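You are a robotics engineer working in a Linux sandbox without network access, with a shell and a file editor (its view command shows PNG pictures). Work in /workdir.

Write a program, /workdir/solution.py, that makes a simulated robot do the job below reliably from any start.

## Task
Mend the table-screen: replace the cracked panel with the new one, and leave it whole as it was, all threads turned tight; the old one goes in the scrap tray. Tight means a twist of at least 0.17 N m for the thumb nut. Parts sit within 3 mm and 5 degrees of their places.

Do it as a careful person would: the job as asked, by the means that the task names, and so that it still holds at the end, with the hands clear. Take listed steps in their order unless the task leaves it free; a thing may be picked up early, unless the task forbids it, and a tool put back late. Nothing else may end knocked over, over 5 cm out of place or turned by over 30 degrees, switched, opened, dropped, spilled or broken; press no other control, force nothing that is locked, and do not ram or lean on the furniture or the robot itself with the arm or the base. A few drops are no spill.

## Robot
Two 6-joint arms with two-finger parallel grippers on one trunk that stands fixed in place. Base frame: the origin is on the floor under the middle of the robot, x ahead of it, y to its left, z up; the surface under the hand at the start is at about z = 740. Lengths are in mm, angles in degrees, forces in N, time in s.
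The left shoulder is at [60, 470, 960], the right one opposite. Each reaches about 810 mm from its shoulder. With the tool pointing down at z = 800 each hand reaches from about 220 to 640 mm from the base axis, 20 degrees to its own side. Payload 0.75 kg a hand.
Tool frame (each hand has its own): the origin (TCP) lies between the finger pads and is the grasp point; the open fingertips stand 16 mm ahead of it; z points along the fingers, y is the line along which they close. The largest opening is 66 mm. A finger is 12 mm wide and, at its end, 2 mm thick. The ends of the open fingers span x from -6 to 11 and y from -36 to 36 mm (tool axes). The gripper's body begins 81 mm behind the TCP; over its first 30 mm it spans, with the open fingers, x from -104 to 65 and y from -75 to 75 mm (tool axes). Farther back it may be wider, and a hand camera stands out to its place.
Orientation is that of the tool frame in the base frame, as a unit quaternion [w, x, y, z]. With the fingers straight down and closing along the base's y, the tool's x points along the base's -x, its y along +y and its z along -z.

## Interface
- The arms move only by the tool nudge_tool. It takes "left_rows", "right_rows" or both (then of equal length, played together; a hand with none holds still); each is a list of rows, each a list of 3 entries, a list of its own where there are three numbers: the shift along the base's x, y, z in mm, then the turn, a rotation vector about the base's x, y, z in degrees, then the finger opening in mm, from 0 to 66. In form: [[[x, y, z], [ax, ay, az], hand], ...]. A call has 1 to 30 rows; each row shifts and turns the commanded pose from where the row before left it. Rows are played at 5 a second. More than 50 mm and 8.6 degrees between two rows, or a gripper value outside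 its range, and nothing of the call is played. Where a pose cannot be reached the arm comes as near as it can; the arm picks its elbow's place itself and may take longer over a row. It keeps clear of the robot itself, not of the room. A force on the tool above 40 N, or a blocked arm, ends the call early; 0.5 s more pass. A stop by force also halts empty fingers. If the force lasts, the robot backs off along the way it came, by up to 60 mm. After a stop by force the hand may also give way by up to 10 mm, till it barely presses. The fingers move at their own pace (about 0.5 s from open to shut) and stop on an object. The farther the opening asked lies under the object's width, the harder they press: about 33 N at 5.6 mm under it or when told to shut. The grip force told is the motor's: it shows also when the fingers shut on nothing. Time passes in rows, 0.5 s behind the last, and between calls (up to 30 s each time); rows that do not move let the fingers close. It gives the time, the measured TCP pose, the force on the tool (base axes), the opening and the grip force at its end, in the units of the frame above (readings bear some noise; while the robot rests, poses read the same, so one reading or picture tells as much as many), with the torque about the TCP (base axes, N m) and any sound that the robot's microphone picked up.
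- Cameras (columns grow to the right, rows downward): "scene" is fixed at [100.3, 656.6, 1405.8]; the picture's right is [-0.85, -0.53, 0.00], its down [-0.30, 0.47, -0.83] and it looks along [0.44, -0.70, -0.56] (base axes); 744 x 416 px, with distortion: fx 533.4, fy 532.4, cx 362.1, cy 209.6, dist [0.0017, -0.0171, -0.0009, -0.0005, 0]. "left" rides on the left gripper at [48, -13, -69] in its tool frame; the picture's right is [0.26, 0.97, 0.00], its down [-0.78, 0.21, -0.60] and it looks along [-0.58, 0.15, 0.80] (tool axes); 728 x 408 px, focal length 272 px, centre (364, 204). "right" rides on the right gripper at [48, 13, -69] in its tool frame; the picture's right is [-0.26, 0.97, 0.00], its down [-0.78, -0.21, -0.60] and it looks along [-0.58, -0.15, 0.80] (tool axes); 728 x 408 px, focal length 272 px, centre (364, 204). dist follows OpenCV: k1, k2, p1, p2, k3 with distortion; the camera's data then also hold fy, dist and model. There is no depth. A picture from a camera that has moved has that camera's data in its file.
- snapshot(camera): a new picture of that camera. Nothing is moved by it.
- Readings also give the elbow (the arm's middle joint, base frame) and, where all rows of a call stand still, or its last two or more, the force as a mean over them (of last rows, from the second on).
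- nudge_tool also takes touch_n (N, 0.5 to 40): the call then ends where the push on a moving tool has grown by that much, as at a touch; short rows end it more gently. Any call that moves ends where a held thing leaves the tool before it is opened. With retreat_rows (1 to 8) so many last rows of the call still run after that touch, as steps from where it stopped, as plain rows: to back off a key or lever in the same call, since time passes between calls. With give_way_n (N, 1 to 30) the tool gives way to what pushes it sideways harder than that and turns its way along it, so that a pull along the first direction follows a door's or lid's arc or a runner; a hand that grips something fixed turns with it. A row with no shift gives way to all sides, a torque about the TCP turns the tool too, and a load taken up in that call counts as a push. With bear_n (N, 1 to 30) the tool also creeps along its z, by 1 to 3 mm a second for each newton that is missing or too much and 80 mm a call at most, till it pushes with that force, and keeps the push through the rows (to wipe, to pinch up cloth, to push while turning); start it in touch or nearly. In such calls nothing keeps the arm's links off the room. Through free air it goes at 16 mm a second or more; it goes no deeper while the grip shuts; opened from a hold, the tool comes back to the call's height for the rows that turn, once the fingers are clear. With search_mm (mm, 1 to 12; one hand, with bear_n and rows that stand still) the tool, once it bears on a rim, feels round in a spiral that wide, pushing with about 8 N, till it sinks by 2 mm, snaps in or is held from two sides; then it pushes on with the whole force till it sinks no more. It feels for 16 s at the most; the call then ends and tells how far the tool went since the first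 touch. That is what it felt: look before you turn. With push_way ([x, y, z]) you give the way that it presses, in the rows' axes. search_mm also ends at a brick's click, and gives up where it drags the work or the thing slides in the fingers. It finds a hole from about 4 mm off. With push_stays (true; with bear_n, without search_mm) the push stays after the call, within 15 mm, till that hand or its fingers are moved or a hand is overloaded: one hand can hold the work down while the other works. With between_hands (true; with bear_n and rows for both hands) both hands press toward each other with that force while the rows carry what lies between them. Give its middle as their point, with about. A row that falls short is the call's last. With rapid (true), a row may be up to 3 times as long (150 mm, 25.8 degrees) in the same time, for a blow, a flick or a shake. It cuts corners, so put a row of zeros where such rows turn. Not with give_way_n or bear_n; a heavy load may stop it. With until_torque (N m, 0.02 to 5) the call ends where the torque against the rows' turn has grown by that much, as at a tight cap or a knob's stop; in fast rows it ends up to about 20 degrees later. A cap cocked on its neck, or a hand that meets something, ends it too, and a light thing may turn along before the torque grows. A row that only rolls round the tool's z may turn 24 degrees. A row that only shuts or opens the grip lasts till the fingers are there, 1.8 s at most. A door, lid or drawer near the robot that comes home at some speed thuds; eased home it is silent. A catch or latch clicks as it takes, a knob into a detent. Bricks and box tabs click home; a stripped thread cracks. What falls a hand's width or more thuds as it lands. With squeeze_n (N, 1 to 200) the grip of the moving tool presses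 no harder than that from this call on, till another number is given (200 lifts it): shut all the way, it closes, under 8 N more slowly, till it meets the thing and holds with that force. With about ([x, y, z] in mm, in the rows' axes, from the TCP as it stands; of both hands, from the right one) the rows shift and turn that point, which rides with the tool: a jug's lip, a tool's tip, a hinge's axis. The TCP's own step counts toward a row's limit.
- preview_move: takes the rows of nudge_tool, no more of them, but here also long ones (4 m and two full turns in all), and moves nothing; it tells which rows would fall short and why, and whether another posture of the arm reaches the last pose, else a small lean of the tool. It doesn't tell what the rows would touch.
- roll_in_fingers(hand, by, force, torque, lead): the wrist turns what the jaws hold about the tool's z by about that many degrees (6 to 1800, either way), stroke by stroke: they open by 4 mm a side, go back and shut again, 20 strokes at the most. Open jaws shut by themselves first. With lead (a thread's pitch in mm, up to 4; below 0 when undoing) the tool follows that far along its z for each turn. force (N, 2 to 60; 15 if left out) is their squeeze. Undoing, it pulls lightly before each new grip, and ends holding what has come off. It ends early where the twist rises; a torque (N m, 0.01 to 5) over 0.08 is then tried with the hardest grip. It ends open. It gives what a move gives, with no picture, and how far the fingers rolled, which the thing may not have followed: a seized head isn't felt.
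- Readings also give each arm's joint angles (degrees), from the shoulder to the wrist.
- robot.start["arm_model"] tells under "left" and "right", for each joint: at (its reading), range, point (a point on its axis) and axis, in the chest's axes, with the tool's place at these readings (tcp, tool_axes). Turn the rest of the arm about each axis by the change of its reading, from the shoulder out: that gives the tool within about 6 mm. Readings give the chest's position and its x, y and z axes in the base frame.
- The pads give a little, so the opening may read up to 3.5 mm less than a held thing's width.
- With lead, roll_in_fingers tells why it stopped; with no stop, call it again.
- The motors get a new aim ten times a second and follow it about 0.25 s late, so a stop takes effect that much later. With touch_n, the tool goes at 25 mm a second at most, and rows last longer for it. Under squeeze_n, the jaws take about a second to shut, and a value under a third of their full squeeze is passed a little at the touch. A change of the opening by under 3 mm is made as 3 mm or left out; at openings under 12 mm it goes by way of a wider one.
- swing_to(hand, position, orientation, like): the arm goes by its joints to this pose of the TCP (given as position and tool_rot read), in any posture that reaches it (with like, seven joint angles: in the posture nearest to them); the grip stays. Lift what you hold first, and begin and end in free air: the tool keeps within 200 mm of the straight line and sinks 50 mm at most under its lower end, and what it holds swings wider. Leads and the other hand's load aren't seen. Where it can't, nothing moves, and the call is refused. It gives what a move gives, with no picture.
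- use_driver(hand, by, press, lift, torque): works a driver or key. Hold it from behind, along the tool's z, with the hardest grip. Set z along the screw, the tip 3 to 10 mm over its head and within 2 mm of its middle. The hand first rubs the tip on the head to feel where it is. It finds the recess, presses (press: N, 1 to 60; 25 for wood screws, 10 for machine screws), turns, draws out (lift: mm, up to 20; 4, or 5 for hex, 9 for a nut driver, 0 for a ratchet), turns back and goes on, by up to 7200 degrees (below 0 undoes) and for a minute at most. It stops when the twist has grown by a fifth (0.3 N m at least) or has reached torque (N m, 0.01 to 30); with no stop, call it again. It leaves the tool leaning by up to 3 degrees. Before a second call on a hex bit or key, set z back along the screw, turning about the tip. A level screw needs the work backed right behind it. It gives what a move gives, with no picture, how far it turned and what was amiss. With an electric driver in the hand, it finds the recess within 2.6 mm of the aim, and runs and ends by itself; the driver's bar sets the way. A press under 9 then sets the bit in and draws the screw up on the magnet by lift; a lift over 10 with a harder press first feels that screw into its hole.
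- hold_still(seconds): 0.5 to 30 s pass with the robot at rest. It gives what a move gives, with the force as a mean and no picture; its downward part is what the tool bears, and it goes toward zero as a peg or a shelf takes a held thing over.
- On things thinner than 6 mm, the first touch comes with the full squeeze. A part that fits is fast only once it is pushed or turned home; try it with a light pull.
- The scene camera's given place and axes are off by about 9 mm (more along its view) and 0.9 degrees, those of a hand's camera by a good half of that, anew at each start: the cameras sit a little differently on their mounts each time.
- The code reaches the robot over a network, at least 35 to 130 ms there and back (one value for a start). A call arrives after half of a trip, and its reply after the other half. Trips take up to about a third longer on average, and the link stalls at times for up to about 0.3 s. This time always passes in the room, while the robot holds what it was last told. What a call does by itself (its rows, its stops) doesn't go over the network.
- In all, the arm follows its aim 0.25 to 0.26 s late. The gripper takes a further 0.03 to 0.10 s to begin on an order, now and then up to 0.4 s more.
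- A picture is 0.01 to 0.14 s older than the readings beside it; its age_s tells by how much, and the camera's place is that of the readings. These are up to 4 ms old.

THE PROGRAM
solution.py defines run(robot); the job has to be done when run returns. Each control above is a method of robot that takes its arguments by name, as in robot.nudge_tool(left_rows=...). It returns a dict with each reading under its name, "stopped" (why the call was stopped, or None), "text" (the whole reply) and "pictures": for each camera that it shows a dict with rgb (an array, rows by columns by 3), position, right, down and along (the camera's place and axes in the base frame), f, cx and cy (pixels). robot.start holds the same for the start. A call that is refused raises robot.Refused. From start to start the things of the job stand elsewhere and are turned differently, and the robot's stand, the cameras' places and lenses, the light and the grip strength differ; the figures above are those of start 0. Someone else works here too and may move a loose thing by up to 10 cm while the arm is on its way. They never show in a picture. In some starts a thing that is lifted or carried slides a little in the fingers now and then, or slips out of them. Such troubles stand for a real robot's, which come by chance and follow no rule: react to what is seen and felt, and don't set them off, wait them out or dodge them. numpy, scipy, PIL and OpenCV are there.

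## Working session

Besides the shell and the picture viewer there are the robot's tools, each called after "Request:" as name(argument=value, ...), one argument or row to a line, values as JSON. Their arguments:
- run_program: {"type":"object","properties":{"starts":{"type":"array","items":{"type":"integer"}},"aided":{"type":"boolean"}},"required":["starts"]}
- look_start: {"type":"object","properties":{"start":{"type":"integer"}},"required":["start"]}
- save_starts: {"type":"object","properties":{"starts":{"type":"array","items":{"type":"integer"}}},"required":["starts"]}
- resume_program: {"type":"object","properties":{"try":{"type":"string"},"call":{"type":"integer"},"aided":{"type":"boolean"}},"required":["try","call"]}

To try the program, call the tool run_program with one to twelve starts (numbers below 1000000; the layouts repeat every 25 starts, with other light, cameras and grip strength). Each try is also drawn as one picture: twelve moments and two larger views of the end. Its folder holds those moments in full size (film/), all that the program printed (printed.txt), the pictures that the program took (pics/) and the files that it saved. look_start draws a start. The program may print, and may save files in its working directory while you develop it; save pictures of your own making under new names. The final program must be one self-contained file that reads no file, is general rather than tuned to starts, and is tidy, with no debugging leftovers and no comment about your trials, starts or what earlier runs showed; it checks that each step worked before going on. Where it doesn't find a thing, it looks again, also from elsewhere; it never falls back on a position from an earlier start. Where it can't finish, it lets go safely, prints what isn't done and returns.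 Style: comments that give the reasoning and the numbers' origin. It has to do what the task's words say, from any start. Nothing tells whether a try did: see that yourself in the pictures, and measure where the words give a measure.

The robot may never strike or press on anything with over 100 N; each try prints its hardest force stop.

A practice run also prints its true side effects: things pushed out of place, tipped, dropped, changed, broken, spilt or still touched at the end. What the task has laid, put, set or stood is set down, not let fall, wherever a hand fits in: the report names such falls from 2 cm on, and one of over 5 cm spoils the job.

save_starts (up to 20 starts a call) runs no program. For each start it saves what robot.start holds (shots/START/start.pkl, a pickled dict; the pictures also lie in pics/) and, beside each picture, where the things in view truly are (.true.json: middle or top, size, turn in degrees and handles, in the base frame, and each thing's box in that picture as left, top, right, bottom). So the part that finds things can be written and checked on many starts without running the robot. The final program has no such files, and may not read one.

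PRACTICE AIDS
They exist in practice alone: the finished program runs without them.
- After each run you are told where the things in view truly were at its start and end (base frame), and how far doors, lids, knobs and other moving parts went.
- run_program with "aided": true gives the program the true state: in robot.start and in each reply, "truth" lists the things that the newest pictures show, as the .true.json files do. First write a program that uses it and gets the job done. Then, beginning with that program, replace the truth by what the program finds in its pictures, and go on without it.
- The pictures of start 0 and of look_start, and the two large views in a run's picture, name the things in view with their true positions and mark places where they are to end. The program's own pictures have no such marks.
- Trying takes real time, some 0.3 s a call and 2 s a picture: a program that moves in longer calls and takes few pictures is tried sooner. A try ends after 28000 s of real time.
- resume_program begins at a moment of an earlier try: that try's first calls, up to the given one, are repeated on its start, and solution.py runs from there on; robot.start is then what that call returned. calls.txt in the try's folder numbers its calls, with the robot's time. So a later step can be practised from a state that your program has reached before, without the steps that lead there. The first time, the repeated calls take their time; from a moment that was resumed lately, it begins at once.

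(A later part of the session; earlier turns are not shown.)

```bash
cd /workdir; for d in runs/054_start*; do echo == $d; grep -h "TEST\|rescue\|TROUBLE\| lie \|park at\|touch at" $d/log.txt | awk '/TEST held/{f=1} f' | grep -v "TEST held" | sed 's/\[np.float64//g' | cut -c1-200; done
```

```text
== runs/054_start150
[202 470s] TEST DROP side (369.2,360.8,807.9|-44.9 -55.6 -68.7)
[209 486s] TEST lies [([373.0, 341.0, 754.0], 177.0, 0)] est (376.9,342.2,739.9|0.0 0.0 86.3)
[213 500s] lie 2 [0.54 0.56 0.61 0.82] [4 0 1 2] (381.0,347.7,751.4|66.5 -70.9 66.7) [([373.0, 341.0, 754.0], 177.0, 0)]
[215 513s] lie 2 [1.01 1.11 1.42 1.53] [4 0 1 2] (374.5,347.4,751.6|66.5 -70.9 66.5) [([373.0, 341.0, 754.0], 177.0, 0)]
[217 524s] lie 2 [1.59 2.04 2.1  2.14] [4 1 0 2] (366.3,352.4,751.5|66.4 -71.1 66.4) [([373.0, 341.0, 754.0], 177.0, 0)]
[217 524s] rescue left 12.0 () (366.3,352.4,751.5|66.4 -71.1 66.4) (431.2,342.0,764.5|-6.1 -179.9 0.0)
[223 538s] TROUBLE the rail isn't seen where it should be
[233 564s] lie 2 [0.54 0.55 0.61 0.82] [4 0 1 2] (373.7,348.5,751.3|66.6 -70.9 66.7) [([373.0, 341.0, 754.0], 177.0, 0)]
[235 578s] lie 2 [1.05 1.07 1.44 1.52] [4 0 1 2] (375.0,347.2,751.5|66.4 -70.9 66.5) [([373.0, 341.0, 754.0], 177.0, 0)]
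[237 589s] lie 2 [1.65 2.05 2.09 2.13] [4 0 1 2] (367.2,352.7,751.4|66.4 -71.1 66.4) [([373.0, 341.0, 754.0], 177.0, 0)]
[237 589s] rescue left 12.0 () (367.2,352.7,751.4|66.4 -71.1 66.4) (432.1,342.3,764.4|-6.1 -179.9 0.0)
[243 602s] TROUBLE the rail isn't seen where it should be
[253 628s] lie 2 [0.53 0.54 0.61 0.82] [4 0 1 2] (373.9,348.6,751.3|66.6 -70.9 66.6) [([373.0, 341.0, 754.0], 177.0, 0)]
[255 641s] lie 2 [1.04 1.08 1.43 1.53] [4 0 1 2] (374.9,347.1,751.5|66.4 -71.0 66.5) [([373.0, 341.0, 754.0], 177.0, 0)]
[257 652s] lie 2 [1.62 2.02 2.06 2.2 ] [4 1 0 2] (363.6,353.0,751.4|66.4 -71.1 66.4) [([373.0, 341.0, 754.0], 177.0, 0)]
[257 652s] rescue left 12.0 () (363.6,353.0,751.4|66.4 -71.1 66.4) (428.5,342.5,764.4|-6.1 -179.9 0.0)
[263 665s] TROUBLE the rail isn't seen where it should be
== runs/054_start151
[200 495s] TEST DROP side (412.5,398.8,798.7|-21.9 -64.0 -33.4)
[205 507s] TEST lies [([416.0, 394.0, 754.0], -134.0, 0)] est (415.9,397.2,739.9|0.0 0.0 135.8)
[209 520s] lie 0 [0.52 0.56 0.86 1.  ] [4 1 2 0] (415.3,397.5,739.9|0.0 0.0 135.9) [([416.0, 394.0, 754.0], -134.0, 0)]
[212 535s] lie 0 [1.07 1.14 1.44 2.  ] [5 1 2 0] (413.4,395.3,740.0|0.0 0.0 135.8) [([416.0, 394.0, 754.0], -134.0, 0)]
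[214 547s] lie 0 [1.74 1.95 2.05 2.94] [1 4 2 0] (414.9,396.8,739.9|0.0 0.0 135.8) [([416.0, 394.0, 754.0], -134.0, 0)]
[223 577s] TEST DROP side (445.1,417.5,798.3|-61.2 34.1 109.7)
[230 593s] TEST lies [([448.0, 413.0, 754.0], -152.0, 0)] est (447.0,415.3,739.9|0.0 -0.0 117.7)
[234 607s] lie 0 [0.55 0.56 0.63 0.99] [4 3 2 0] (447.1,416.6,739.9|0.0 -0.0 117.9) [([448.0, 413.0, 754.0], -152.0, 0)]
[236 620s] lie 0 [1.1  1.1  1.2  1.99] [4 3 2 0] (445.2,415.0,739.9|0.0 0.0 117.7) [([448.0, 413.0, 754.0], -152.0, 0)]
[238 630s] lie 0 [1.74 1.79 1.9  2.78] [3 2 4 0] (448.7,416.8,739.5|-0.0 0.0 117.7) [([448.0, 413.0, 754.0], -152.0, 0)]
[247 661s] TEST DROP edge (248.8,249.5,745.7|26.4 -0.1 177.5)
[293 796s] TROUBLE the rail is nowhere to be seen
[339 946s] TROUBLE the rail is nowhere to be seen
[392 1116s] TROUBLE the rail is nowhere to be seen
== runs/054_start153
[206 505s] TEST DROP high (290.1,10.3,872.9|-1.8 -48.3 4.0)
[212 520s] TEST lies [([302.0, 3.0, 752.0], -84.0, 90)] est (300.4,8.4,739.9|-0.0 0.0 6.7)
[217 538s] lie 1 [0.53 0.66 0.79 1.  ] [0 3 2 1] (290.3,5.5,751.6|-5.5 89.9 5.5) [([302.0, 3.0, 752.0], -84.0, 90)]
[219 548s] lie 1 [1.09 1.21 1.63 2.  ] [0 3 2 1] (289.0,6.9,751.4|-5.4 89.9 5.4) [([302.0, 3.0, 752.0], -84.0, 90)]
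[221 558s] lie 1 [1.67 1.78 2.5  2.99] [0 3 2 1] (288.9,6.4,751.5|-5.4 89.8 5.4) [([302.0, 3.0, 752.0], -84.0, 90)]
[221 558s] rescue left 12.0 () (288.9,6.4,751.5|-5.4 89.8 5.4) (302.7,-57.9,764.5|119.4 134.7 0.0)
[227 575s] TROUBLE the rail isn't seen where it should be
[244 623s] lie 1 [0.5  0.55 0.56 0.98] [0 5 3 1] (246.4,-86.3,751.6|-3.1 89.9 3.1) [([260.0, -88.0, 752.0], -87.0, 90)]
[246 635s] lie 1 [0.99 1.   1.   1.72] [0 3 2 1] (249.3,-82.5,751.5|-3.1 90.0 3.1) [([260.0, -88.0, 752.0], -87.0, 90)]
[248 646s] lie 1 [1.61 1.67 1.88 2.71] [3 4 2 1] (247.2,-83.7,751.6|-3.2 90.0 3.2) [([260.0, -88.0, 752.0], -87.0, 90)]
[248 646s] rescue left 12.0 () (247.2,-83.7,751.6|-3.2 90.0 3.2) (250.6,-17.8,764.4|126.7 -118.1 -9.3)
[260 680s] park at (304.4,265.6,748.3|17.7 42.6 -42.6)
[269 715s] touch at (306.4,264.3,748.5|17.0 42.0 -42.6)
[277 736s] lie 0 [0.56 0.74 0.84 0.94] [2 3 1 0] (299.9,269.5,740.2|-0.0 0.0 -42.9) [([300.0, 265.0, 754.0], -134.0, 0)]
[279 747s] lie 0 [1.27 1.36 1.41 1.94] [3 5 1 0] (298.5,268.7,740.3|-0.0 -0.0 -43.3) [([300.0, 265.0, 754.0], -134.0, 0)]
[281 755s] lie 0 [1.86 2.03 2.08 2.87] [5 1 3 0] (300.2,269.5,740.3|-0.0 0.0 -43.2) [([300.0, 265.0, 754.0], -134.0, 0)]
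[289 785s] TEST DROP side (406.1,321.1,808.6|-48.1 55.1 71.2)
[297 806s] TEST lies [([405.0, 319.0, 754.0], -1.0, 0)] est (403.2,324.7,739.9|-0.0 -0.0 90.1)
[301 820s] lie 0 [0.38 0.51 0.55 0.56] [1 4 2 0] (404.0,318.0,740.0|-0.0 -0.0 90.3) [([405.0, 319.0, 754.0], -1.0, 0)]
[303 833s] lie 0 [0.98 1.02 1.17 1.56] [4 2 3 0] (403.9,324.3,740.0|-0.0 0.0 90.0) [([405.0, 319.0, 754.0], -1.0, 0)]
[305 842s] lie 0 [1.59 1.67 1.76 2.56] [5 2 3 0] (402.5,323.5,740.2|0.0 0.0 90.0) [([405.0, 319.0, 754.0], -1.0, 0)]
[316 885s] TEST DROP edge (248.5,-67.2,747.2|-0.6 17.0 -3.9)
[322 900s] TEST lies [([245.0, -73.0, 754.0], -93.0, 0)] est (249.8,-69.1,740.0|0.0 -0.0 0.9)
[324 904s] rescue right 11.0 () (246.4,-68.6,740.2|0.0 0.0 -2.1) (246.7,-60.0,770.5|114.1 -118.4 20.1)
[333 925s] park at (270.0,-70.0,739.9|0.0 0.0 180.0)
[340 949s] touch at (270.6,-68.4,740.5|0.6 0.7 -179.8)
[356 994s] TEST DROP high (289.0,4.5,886.2|-1.0 -32.3 3.5)
[362 1008s] TEST lies [([298.0, 1.0, 754.0], -78.0, 0)] est (299.2,6.8,739.9|0.0 -0.0 12.8)
[366 1018s] lie 0 [0.6  0.61 0.67 0.9 ] [4 2 3 0] (300.1,5.1,739.7|0.0 -0.0 12.8) [([298.0, 1.0, 754.0], -78.0, 0)]
[368 1028s] lie 0 [1.09 1.22 1.47 1.88] [1 2 3 0] (298.9,5.4,739.6|0.0 -0.0 12.8) [([298.0, 1.0, 754.0], -78.0, 0)]
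[370 1037s] lie 0 [1.66 1.84 2.26 2.86] [1 2 3 0] (298.9,6.1,739.6|-0.0 -0.0 12.7) [([298.0, 1.0, 754.0], -78.0, 0)]
[370 1037s] rescue left 11.0 () (298.9,6.1,739.6|-0.0 -0.0 12.7) (298.1,9.5,772.1|140.6 -112.4 0.0)
[378 1063s] park at (280.0,-20.0,739.9|0.0 0.0 0.0)
[385 1080s] touch at (281.3,-22.0,739.5|-0.5 -0.3 0.1)
== runs/054_start155
[201 463s] TEST DROP side (419.1,399.6,798.2|-54.7 42.5 93.3)
[209 483s] TEST lies [([414.0, 400.0, 754.0], 19.0, 0)] est (420.5,395.7,739.9|0.0 -0.0 108.6)
[213 497s] lie 0 [0.37 0.49 0.52 0.58] [1 4 2 0] (423.6,390.3,739.7|-0.0 -0.0 108.5) [([414.0, 400.0, 754.0], 19.0, 0)]
[215 508s] lie 0 [1.02 1.09 1.09 1.54] [3 2 4 0] (428.9,398.2,739.2|0.0 -0.1 108.7) [([414.0, 400.0, 754.0], 19.0, 0)]
[217 518s] lie 0 [1.55 1.55 1.61 2.53] [4 2 3 0] (427.7,396.3,738.9|-0.0 0.0 108.4) [([414.0, 400.0, 754.0], 19.0, 0)]
[226 555s] TEST DROP side (443.4,401.4,799.3|-29.6 -57.1 -48.8)
[231 565s] TEST lies [([434.0, 401.0, 754.0], -141.0, 0)] est (445.6,397.3,739.9|0.0 0.0 127.8)
[235 576s] lie 0 [0.57 0.58 0.65 0.98] [3 4 2 0] (443.7,397.4,740.1|0.0 -0.0 127.7) [([434.0, 401.0, 754.0], -141.0, 0)]
[237 589s] lie 0 [1.17 1.18 1.24 1.98] [3 4 2 0] (445.5,397.7,740.0|-0.0 0.0 127.9) [([434.0, 401.0, 754.0], -141.0, 0)]
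[239 598s] lie 0 [1.79 1.87 2.03 2.8 ] [3 2 4 0] (445.1,398.2,740.0|0.0 0.0 127.8) [([434.0, 401.0, 754.0], -141.0, 0)]
[248 631s] TEST DROP edge (247.2,116.1,748.1|-26.7 -0.1 -177.9)
[253 643s] TEST lies [([241.0, 120.0, 754.0], -90.0, 0)] est (245.6,115.0,740.0|0.0 -0.0 -0.5)
[255 647s] rescue left 11.0 () (245.9,115.4,740.0|-0.0 -0.0 -0.5) (247.9,111.9,772.3|-123.2 -122.0 9.6)
[265 672s] park at (270.0,50.0,739.9|0.0 0.0 180.0)
[274 701s] touch at (270.5,48.8,738.8|-0.3 0.2 179.9)
[289 744s] TEST DROP high (278.6,-37.7,899.1|0.9 -50.7 -1.4)
[295 758s] TEST lies [([264.0, -32.0, 754.0], -90.0, 0)] est (268.2,-34.3,739.9|0.0 -0.0 -1.0)
[299 766s] lie 0 [0.55 0.59 0.81 0.88] [5 4 3 0] (268.3,-34.1,739.8|-0.0 0.0 -1.0) [([264.0, -32.0, 754.0], -90.0, 0)]
[301 779s] lie 0 [1.02 1.05 1.61 1.68] [4 1 3 0] (270.7,-29.5,739.4|0.0 -0.1 -1.3) [([264.0, -32.0, 754.0], -90.0, 0)]
[303 790s] lie 0 [1.5  1.58 2.39 2.63] [5 1 3 0] (268.7,-33.4,739.4|-0.0 -0.0 -1.1) [([264.0, -32.0, 754.0], -90.0, 0)]
== runs/054_start156
[197 478s] TEST DROP high (284.9,-53.3,903.3|1.3 -50.2 -2.7)
[203 497s] TEST lies [([304.0, -55.0, 752.0], -85.0, 90)] est (299.5,-54.7,739.9|-0.0 0.0 4.3)
[207 508s] lie 1 [0.61 0.62 0.85 0.98] [4 0 2 1] (288.3,-56.3,751.7|-3.3 90.0 3.3) [([304.0, -55.0, 752.0], -85.0, 90)]
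[209 518s] lie 1 [1.06 1.28 1.35 1.97] [2 3 0 1] (289.3,-54.9,751.5|-3.3 90.0 3.3) [([304.0, -55.0, 752.0], -85.0, 90)]
[211 527s] lie 1 [1.88 1.93 1.95 2.97] [3 2 0 1] (288.3,-55.7,751.6|-3.3 89.9 3.3) [([304.0, -55.0, 752.0], -85.0, 90)]
[211 527s] rescue left 12.0 () (288.3,-55.7,751.6|-3.3 89.9 3.3) (289.5,10.1,764.6|-131.9 122.5 -0.0)
[220 557s] park at (324.4,205.6,748.3|17.7 42.6 -42.6)
[228 582s] touch at (326.9,203.5,747.5|17.1 41.7 -42.7)
[235 627s] lie 0 [0.59 0.64 0.86 1.  ] [4 3 1 0] (323.4,206.9,740.0|-0.0 -0.0 -43.2) [([323.0, 206.0, 754.0], -133.0, 0)]
[237 639s] lie 0 [1.17 1.2  1.43 2.  ] [4 3 1 0] (322.1,206.0,740.1|-0.0 -0.0 -43.0) [([323.0, 206.0, 754.0], -133.0, 0)]
[239 648s] lie 0 [1.76 2.04 2.12 2.93] [4 3 1 0] (322.8,206.7,740.1|-0.0 0.0 -43.1) [([323.0, 206.0, 754.0], -133.0, 0)]
[239 648s] rescue left 11.0 () (322.8,206.7,740.1|-0.0 0.0 -43.1) (330.1,214.6,768.7|60.3 -139.1 16.2)
[247 672s] park at (310.0,200.0,739.9|0.0 0.0 0.0)
[254 686s] touch at (311.1,198.3,739.5|-0.5 -0.1 -0.0)
[269 727s] TEST DROP side (402.2,291.7,807.8|-41.3 -56.9 -63.5)
[274 738s] TEST lies [([403.0, 293.0, 754.0], -169.0, 0)] est (405.4,292.5,739.9|-0.0 0.0 100.8)
[278 749s] lie 0 [0.39 0.53 0.57 0.6 ] [1 4 2 0] (405.2,286.5,739.8|-0.0 -0.0 101.0) [([403.0, 293.0, 754.0], -169.0, 0)]
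[280 763s] lie 0 [1.1  1.11 1.23 1.57] [2 3 1 0] (403.4,292.7,739.7|-0.0 -0.0 100.8) [([403.0, 293.0, 754.0], -169.0, 0)]
[282 772s] lie 0 [1.7  1.77 1.89 2.57] [3 2 1 0] (404.1,292.5,739.7|0.0 -0.0 100.9) [([403.0, 293.0, 754.0], -169.0, 0)]
[291 813s] TEST DROP edge (245.1,-68.5,748.5|-0.6 17.0 -1.9)
[297 826s] TEST lies [([244.0, -69.0, 754.0], 87.0, 0)] est (243.3,-68.0,740.0|-0.0 -0.0 -3.4)
[299 831s] rescue right 11.0 () (243.4,-68.2,739.9|-0.0 -0.0 -3.3) (245.6,-64.9,772.3|119.1 -126.2 -9.9)
[307 851s] park at (260.0,-50.0,739.9|0.0 0.0 180.0)
[315 877s] touch at (260.8,-48.9,738.6|-0.2 -0.4 180.0)
[333 925s] TEST DROP high (276.3,-17.8,903.0|0.3 -51.3 -0.1)
[369 1028s] TROUBLE the rail is nowhere to be seen
[405 1125s] TROUBLE the rail is nowhere to be seen
[441 1220s] TROUBLE the rail is nowhere to be seen
== runs/054_start159
[201 487s] TEST DROP side (428.1,433.0,787.5|-46.1 -51.7 -73.7)
[206 497s] TEST lies [([433.0, 426.0, 754.0], -177.0, 0)] est (376.5,425.9,739.9|-0.0 0.0 93.8)
[210 510s] lie 0 [0.35 0.41 0.45 0.51] [1 2 4 0] (378.0,420.5,739.9|0.0 0.0 94.0) [([433.0, 426.0, 754.0], -177.0, 0)]
[213 526s] lie 0 [0.77 0.79 0.83 1.06] [3 2 4 0] (383.5,428.1,739.9|-0.0 -0.0 94.0) [([433.0, 426.0, 754.0], -177.0, 0)]
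[215 536s] lie 0 [1.38 1.4  1.44 2.03] [4 2 5 0] (373.9,426.7,740.1|-0.0 -0.0 94.0) [([433.0, 426.0, 754.0], -177.0, 0)]
[219 548s] TROUBLE the rail isn't seen where it should be
[230 579s] lie 0 [0.34 0.41 0.44 0.52] [1 2 4 0] (377.1,420.5,740.1|0.0 0.0 94.1) [([433.0, 426.0, 754.0], -177.0, 0)]
[233 594s] lie 4 [0.75 0.77 0.79 0.81] [5 2 0 4] (377.7,434.8,755.8|88.9 -82.5 60.0) [([433.0, 426.0, 754.0], -177.0, 0)]
[235 603s] lie 0 [1.35 1.37 1.46 1.74] [4 2 5 0] (372.3,426.5,740.3|-0.0 -0.0 93.9) [([433.0, 426.0, 754.0], -177.0, 0)]
[239 616s] TROUBLE the rail isn't seen where it should be
[250 648s] lie 0 [0.35 0.42 0.44 0.51] [1 2 4 0] (376.2,420.4,740.3|0.0 0.0 94.2) [([433.0, 426.0, 754.0], -177.0, 0)]
[253 661s] lie 0 [0.77 0.78 0.83 0.86] [1 2 4 0] (382.2,430.3,740.2|-0.0 -0.0 96.5) [([433.0, 426.0, 754.0], -177.0, 0)]
[255 670s] lie 0 [1.38 1.38 1.43 1.85] [2 4 5 0] (372.3,426.4,740.3|-0.0 -0.0 93.9) [([433.0, 426.0, 754.0], -177.0, 0)]
[259 684s] TROUBLE the rail isn't seen where it should be
== runs/054_start160
[194 454s] TEST DROP high (279.0,-13.1,904.4|-67.4 -0.5 165.8)
[195 455s] TROUBLE the right arm can't reach [241.  21. 944.]
[204 482s] TEST DROP high (277.4,-30.3,898.9|-0.9 -53.1 1.7)
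[211 502s] TEST lies [([265.0, -17.0, 754.0], 89.0, 0)] est (268.7,-17.4,739.9|0.0 -0.0 -0.7)
[215 512s] lie 0 [0.57 0.65 0.77 1.  ] [5 2 3 0] (268.6,-16.9,739.7|-0.0 -0.0 -0.9) [([265.0, -17.0, 754.0], 89.0, 0)]
[217 525s] lie 0 [1.2  1.28 1.4  1.99] [1 2 3 0] (270.5,-14.1,739.4|0.0 -0.0 -1.0) [([265.0, -17.0, 754.0], 89.0, 0)]
[219 535s] lie 0 [1.72 1.92 2.18 2.98] [1 2 3 0] (268.7,-17.2,739.5|-0.0 -0.0 -0.9) [([265.0, -17.0, 754.0], 89.0, 0)]
[231 570s] TEST DROP edge (251.5,17.9,749.2|0.1 17.0 -1.9)
[237 585s] TEST lies [([248.0, 17.0, 754.0], 88.0, 0)] est (249.6,15.8,740.0|-0.0 0.0 -2.0)
[239 588s] rescue left 11.0 () (250.2,14.9,739.9|-0.0 -0.0 -1.8) (252.4,18.4,772.2|120.7 -124.6 -9.8)
[248 612s] park at (270.0,20.0,739.9|0.0 0.0 0.0)
[256 631s] touch at (270.3,17.6,738.7|-0.5 -0.2 -0.0)
[275 693s] TEST DROP high (286.8,19.3,836.6|-0.1 -32.4 0.4)
[281 709s] TEST lies [([297.0, 22.0, 754.0], 89.0, 0)] est (299.0,21.2,739.9|0.0 -0.0 178.8)
[285 720s] lie 0 [0.54 0.66 0.82 0.95] [2 5 4 0] (300.5,20.9,739.8|-0.0 -0.0 178.9) [([297.0, 22.0, 754.0], 89.0, 0)]
[287 730s] lie 0 [1.13 1.19 1.67 1.91] [2 5 4 0] (299.7,21.3,739.7|0.0 0.0 178.8) [([297.0, 22.0, 754.0], 89.0, 0)]
[289 739s] lie 0 [1.7  1.75 2.48 2.88] [2 5 4 0] (299.6,20.6,739.8|-0.0 -0.0 178.9) [([297.0, 22.0, 754.0], 89.0, 0)]
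== runs/054_start162
[192 471s] TEST DROP high (276.8,-90.5,895.7|63.2 -0.6 -167.7)
[223 561s] TROUBLE the rail is nowhere to be seen
[259 661s] TROUBLE the rail is nowhere to be seen
[295 760s] TROUBLE the rail is nowhere to be seen
== runs/054_start165
[190 453s] TEST DROP high (277.1,25.2,897.9|-0.4 -48.7 1.2)
[198 477s] TEST lies [([255.0, 30.0, 754.0], -89.0, 0)] est (259.1,27.3,739.9|0.0 -0.0 0.5)
[202 489s] lie 0 [0.53 0.55 0.66 0.9 ] [2 4 1 0] (260.8,26.0,739.7|-0.0 -0.0 0.6) [([255.0, 30.0, 754.0], -89.0, 0)]
[204 500s] lie 0 [1.13 1.19 1.34 1.37] [4 1 3 0] (259.5,28.9,739.5|0.0 -0.0 0.4) [([255.0, 30.0, 754.0], -89.0, 0)]
[206 509s] lie 0 [1.69 1.71 2.13 2.34] [2 1 3 0] (259.5,27.1,739.5|0.0 0.0 0.5) [([255.0, 30.0, 754.0], -89.0, 0)]
[206 509s] rescue left 11.0 () (259.5,27.1,739.5|0.0 0.0 0.5) (259.6,23.6,772.0|-126.8 -127.8 0.0)
[214 536s] park at (270.0,30.0,739.9|0.0 0.0 0.0)
[220 550s] touch at (271.0,28.4,739.7|-0.2 -0.1 0.0)
[237 601s] TEST DROP high (288.6,-4.3,896.5|82.1 -0.6 -159.0)
[238 603s] TROUBLE the right arm can't reach [244.  29. 927.]
[250 647s] TEST DROP edge (247.9,123.2,749.2|-1.0 16.8 -8.0)
[258 666s] TEST lies [([306.0, 0.0, 752.0], 87.0, 90)] est (306.9,-3.4,740.0|0.0 0.0 -2.8)
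[265 686s] TROUBLE the rail isn't seen where it should be
[277 713s] TROUBLE the rail isn't seen where it should be
== runs/054_start167
[211 496s] TEST DROP side (369.3,340.3,788.5|-71.6 35.2 110.6)
[214 499s] TROUBLE the left arm fell short
[223 530s] TEST DROP side (417.9,379.9,789.6|-54.1 -39.4 -96.8)
[230 546s] TEST lies [([376.0, 333.0, 754.0], 41.0, 0)] est (372.4,331.9,739.9|0.0 0.0 130.6)
[234 560s] lie 0 [0.56 0.59 0.85 0.99] [1 3 2 0] (375.0,332.1,739.9|0.0 -0.0 130.7) [([376.0, 333.0, 754.0], 41.0, 0)]
[236 573s] lie 0 [1.01 1.17 1.43 1.88] [1 4 2 0] (375.6,333.7,739.7|-0.0 -0.0 130.7) [([376.0, 333.0, 754.0], 41.0, 0)]
[238 584s] lie 0 [1.49 2.   2.03 2.86] [3 4 2 0] (374.0,331.6,739.8|0.0 -0.0 130.6) [([376.0, 333.0, 754.0], 41.0, 0)]
[238 584s] rescue left 11.0 () (374.0,331.6,739.8|0.0 -0.0 130.6) (381.2,339.7,768.3|50.0 -144.6 25.5)
[246 609s] park at (360.0,390.0,739.9|0.0 0.0 135.0)
[256 626s] touch at (360.4,389.8,738.1|-0.3 0.1 134.9)
[271 664s] TEST DROP edge (248.8,13.0,746.9|0.6 16.9 3.4)
[316 800s] TROUBLE the rail is nowhere to be seen
[370 963s] TROUBLE the rail is nowhere to be seen
== runs/054_start170
[185 487s] TEST DROP high (278.3,-40.9,906.8|0.9 -41.5 -2.6)
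[191 503s] TEST lies [([302.0, -40.0, 757.0], -91.0, 67)] est (303.0,-40.9,739.9|-0.0 0.0 -0.6)
[195 513s] lie 4 [0.54 0.55 0.57 0.6 ] [1 0 3 4] (297.4,-39.5,755.5|-0.6 -112.1 -0.4) [([302.0, -40.0, 757.0], -91.0, 67)]
[197 525s] lie 4 [1.06 1.09 1.11 1.48] [1 3 0 4] (297.5,-38.4,755.4|-0.4 -112.1 -0.3) [([302.0, -40.0, 757.0], -91.0, 67)]
[199 535s] lie 4 [1.55 1.61 1.68 2.08] [1 3 0 4] (296.3,-38.5,755.5|-0.6 -112.1 -0.4) [([302.0, -40.0, 757.0], -91.0, 67)]
[199 535s] rescue left 12.0 () (296.3,-38.5,755.5|-0.6 -112.1 -0.4) (288.7,50.1,765.9|-119.7 120.9 -13.9)
[208 568s] park at (297.9,210.0,748.3|0.0 -45.0 0.0)
[216 588s] touch at (294.7,210.0,756.9|-2.0 -44.5 -0.8)
[223 608s] lie 3 [0.54 0.72 0.9  0.99] [5 1 0 3] (276.0,211.8,755.8|2.8 111.9 -1.9) [([293.0, 209.0, 750.0], -94.0, 109)]
[225 620s] lie 3 [1.02 1.39 1.64 1.97] [5 1 0 3] (272.9,212.4,755.6|3.2 111.9 -2.1) [([293.0, 209.0, 750.0], -94.0, 109)]
[227 630s] lie 3 [1.51 2.02 2.43 2.97] [2 1 0 3] (273.6,212.2,755.7|3.1 111.9 -2.0) [([293.0, 209.0, 750.0], -94.0, 109)]
[227 630s] rescue left 12.0 () (273.6,212.2,755.7|3.1 111.9 -2.0) (287.4,279.7,764.8|110.1 -112.4 -12.6)
[235 655s] park at (314.4,225.6,748.3|17.7 42.6 -42.6)
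[242 673s] touch at (316.2,224.9,747.6|17.6 41.6 -42.5)
[249 692s] lie 0 [0.59 0.75 0.8  1.  ] [4 3 1 0] (310.7,228.9,740.1|0.0 0.0 -44.6) [([315.0, 226.0, 754.0], -136.0, 0)]
[251 704s] lie 0 [1.13 1.33 1.38 2.  ] [4 3 1 0] (307.8,227.5,740.1|0.0 0.0 -44.7) [([315.0, 226.0, 754.0], -136.0, 0)]
[253 713s] lie 0 [1.76 2.02 2.19 2.97] [4 1 3 0] (310.3,228.8,740.0|-0.0 0.0 -44.7) [([315.0, 226.0, 754.0], -136.0, 0)]
[264 746s] TEST DROP side (355.2,363.0,805.5|-42.0 -54.9 -66.2)
[269 757s] TEST lies [([362.0, 356.0, 754.0], 178.0, 0)] est (353.1,359.7,739.9|-0.0 0.0 88.7)
[273 769s] lie 2 [0.49 0.51 0.55 0.67] [1 4 0 2] (356.7,364.1,751.5|68.3 -69.8 68.4) [([362.0, 356.0, 754.0], 178.0, 0)]
[275 781s] lie 0 [1.01 1.11 1.22 1.51] [2 1 3 0] (353.9,358.9,739.6|0.0 0.0 88.7) [([362.0, 356.0, 754.0], 178.0, 0)]
[277 791s] lie 0 [1.71 1.77 1.81 2.51] [5 1 3 0] (354.9,358.6,739.9|-0.0 -0.0 88.8) [([362.0, 356.0, 754.0], 178.0, 0)]
[288 832s] TEST DROP edge (246.7,121.6,747.8|25.8 1.4 172.7)
[293 843s] TEST lies [([250.0, 122.0, 754.0], -96.0, 0)] est (246.6,124.1,740.0|-0.0 0.0 174.7)
[295 847s] rescue left 11.0 () (245.7,124.0,739.9|-0.0 0.0 174.6) (247.1,117.7,771.4|-124.0 -111.3 -1.9)
[307 873s] TROUBLE the left arm was stopped in row 9 (left hand): the held thing left the tool; the commanded pose is now the measured one
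[321 908s] lie 4 [0.51 0.53 0.66 0.73] [2 5 0 4] (237.6,133.0,755.5|144.7 -11.4 97.6) [([245.0, 120.0, 754.0], -99.0, 0)]
[323 919s] lie 0 [1.15 1.17 1.5  1.58] [1 5 4 0] (241.1,124.6,739.6|-0.0 0.0 171.2) [([245.0, 120.0, 754.0], -99.0, 0)]
[325 931s] lie 0 [1.6  1.6  2.09 2.4 ] [5 1 4 0] (241.9,121.3,739.6|-0.0 -0.0 171.5) [([245.0, 120.0, 754.0], -99.0, 0)]
[325 931s] rescue left 11.0 () (241.9,121.3,739.6|-0.0 -0.0 171.5) (244.4,124.5,771.9|113.4 -131.7 -10.4)
[333 954s] park at (270.0,60.0,739.9|0.0 0.0 0.0)
[341 982s] touch at (270.0,60.1,740.5|0.0 -0.0 0.1)
[360 1042s] TEST DROP high (280.3,45.7,898.1|-2.0 -59.2 3.4)
[394 1146s] TROUBLE the rail is nowhere to be seen
== runs/054_start172
[201 492s] TEST DROP side (446.4,438.6,800.0|-49.7 44.7 85.6)
[211 524s] TEST lies [([449.0, 432.0, 754.0], 3.0, 0)] est (447.2,428.0,740.0|-0.0 -0.0 94.0)
[215 539s] lie 0 [0.37 0.51 0.54 0.56] [3 4 2 0] (445.9,429.6,740.1|-0.0 -0.0 94.2) [([449.0, 432.0, 754.0], 3.0, 0)]
[217 552s] lie 0 [0.91 1.   1.06 1.08] [1 2 4 0] (449.1,436.7,739.9|0.0 -0.0 95.1) [([449.0, 432.0, 754.0], 3.0, 0)]
[219 562s] lie 0 [1.48 1.59 1.63 2.07] [1 2 4 0] (445.7,434.9,740.1|0.0 0.0 93.9) [([449.0, 432.0, 754.0], 3.0, 0)]
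[227 594s] TEST DROP side (366.3,382.7,804.9|-59.7 -40.0 -99.5)
[234 610s] TEST lies [([365.0, 372.0, 754.0], 153.0, 0)] est (364.9,375.6,739.9|0.0 0.0 63.4)
[238 624s] lie 4 [0.56 0.6  0.65 0.76] [2 3 0 4] (372.6,377.9,755.3|60.9 -98.8 41.1) [([365.0, 372.0, 754.0], 153.0, 0)]
[240 635s] lie 0 [1.15 1.33 1.45 1.62] [2 4 3 0] (362.8,375.2,739.6|-0.0 -0.0 63.2) [([365.0, 372.0, 754.0], 153.0, 0)]
[242 644s] lie 0 [1.65 1.78 2.21 2.35] [1 4 3 0] (366.8,373.7,739.1|0.0 -0.0 63.4) [([365.0, 372.0, 754.0], 153.0, 0)]
[247 661s] TROUBLE the left arm fell short
[258 690s] lie 0 [0.56 0.6  0.67 0.75] [1 3 4 0] (372.6,369.2,738.8|-0.0 0.0 63.2) [([365.0, 372.0, 754.0], 153.0, 0)]
[260 702s] lie 0 [1.13 1.2  1.44 1.72] [1 2 3 0] (362.7,373.9,739.0|-0.0 -0.0 63.2) [([365.0, 372.0, 754.0], 153.0, 0)]
[262 712s] lie 0 [1.65 1.72 2.21 2.47] [2 1 3 0] (368.8,373.2,738.6|0.0 -0.0 63.4) [([365.0, 372.0, 754.0], 153.0, 0)]
[272 748s] TEST DROP edge (248.3,-24.3,745.9|-0.2 16.9 -2.5)
[278 763s] TEST lies [([247.0, -26.0, 754.0], 84.0, 0)] est (246.6,-24.2,740.0|-0.0 0.0 174.3)
[280 767s] rescue right 11.0 () (247.1,-24.0,740.0|-0.0 0.0 174.3) (247.9,-15.4,770.4|110.1 -121.6 19.4)
[289 788s] park at (270.0,10.0,739.9|0.0 0.0 0.0)
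[296 812s] touch at (271.8,13.3,750.3|0.8 -0.3 -0.2)
[312 858s] TEST DROP high (279.4,68.9,905.6|54.1 -1.2 -169.3)
[317 868s] TEST lies [([303.0, 60.0, 754.0], 112.0, 0)] est (302.0,62.4,739.9|-0.0 -0.0 21.9)
[321 879s] lie 0 [0.43 0.53 0.61 0.66] [5 1 3 0] (304.7,60.7,739.6|0.0 -0.0 22.3) [([303.0, 60.0, 754.0], 112.0, 0)]
[323 889s] lie 0 [0.8  1.08 1.37 1.66] [5 1 3 0] (302.6,62.1,739.5|0.0 -0.0 22.1) [([303.0, 60.0, 754.0], 112.0, 0)]
[325 898s] lie 0 [1.45 1.76 2.18 2.64] [5 1 3 0] (303.5,61.6,739.4|-0.0 -0.0 22.1) [([303.0, 60.0, 754.0], 112.0, 0)]
```

```bash
cd /workdir; ls; wc -l src/*.py; cat dev/final.sh; cat dev/build.sh
```

```text
__pycache__
dev
pics
runs
shots
solution.py
src
src_033
start0
    89 src/a_base.py
   188 src/b_shapes.py
   255 src/c_camera.py
   320 src/d_arm.py
   404 src/e_scene.py
   290 src/f_work.py
   950 src/g_job.py
  2496 total
#!/bin/bash
# the tidy build: the sources without their development lines
cd /workdir; cat src/*.py | grep -v '^ *log(\|# DEV$\|: log(' > ${1:-solution.py}; python3 -m py_compile ${1:-solution.py}
grep -n 'DEV\|[^.]log(\|truth\|short(' ${1:-solution.py}; awk 'length>120{print "long",FNR}' ${1:-solution.py}; wc -l ${1:-solution.py}
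#!/bin/bash
# dev build: library + harness + experiment
cd /workdir; cat src/*.py dev/harness.py $1 > solution.py; python3 -m py_compile solution.py
```

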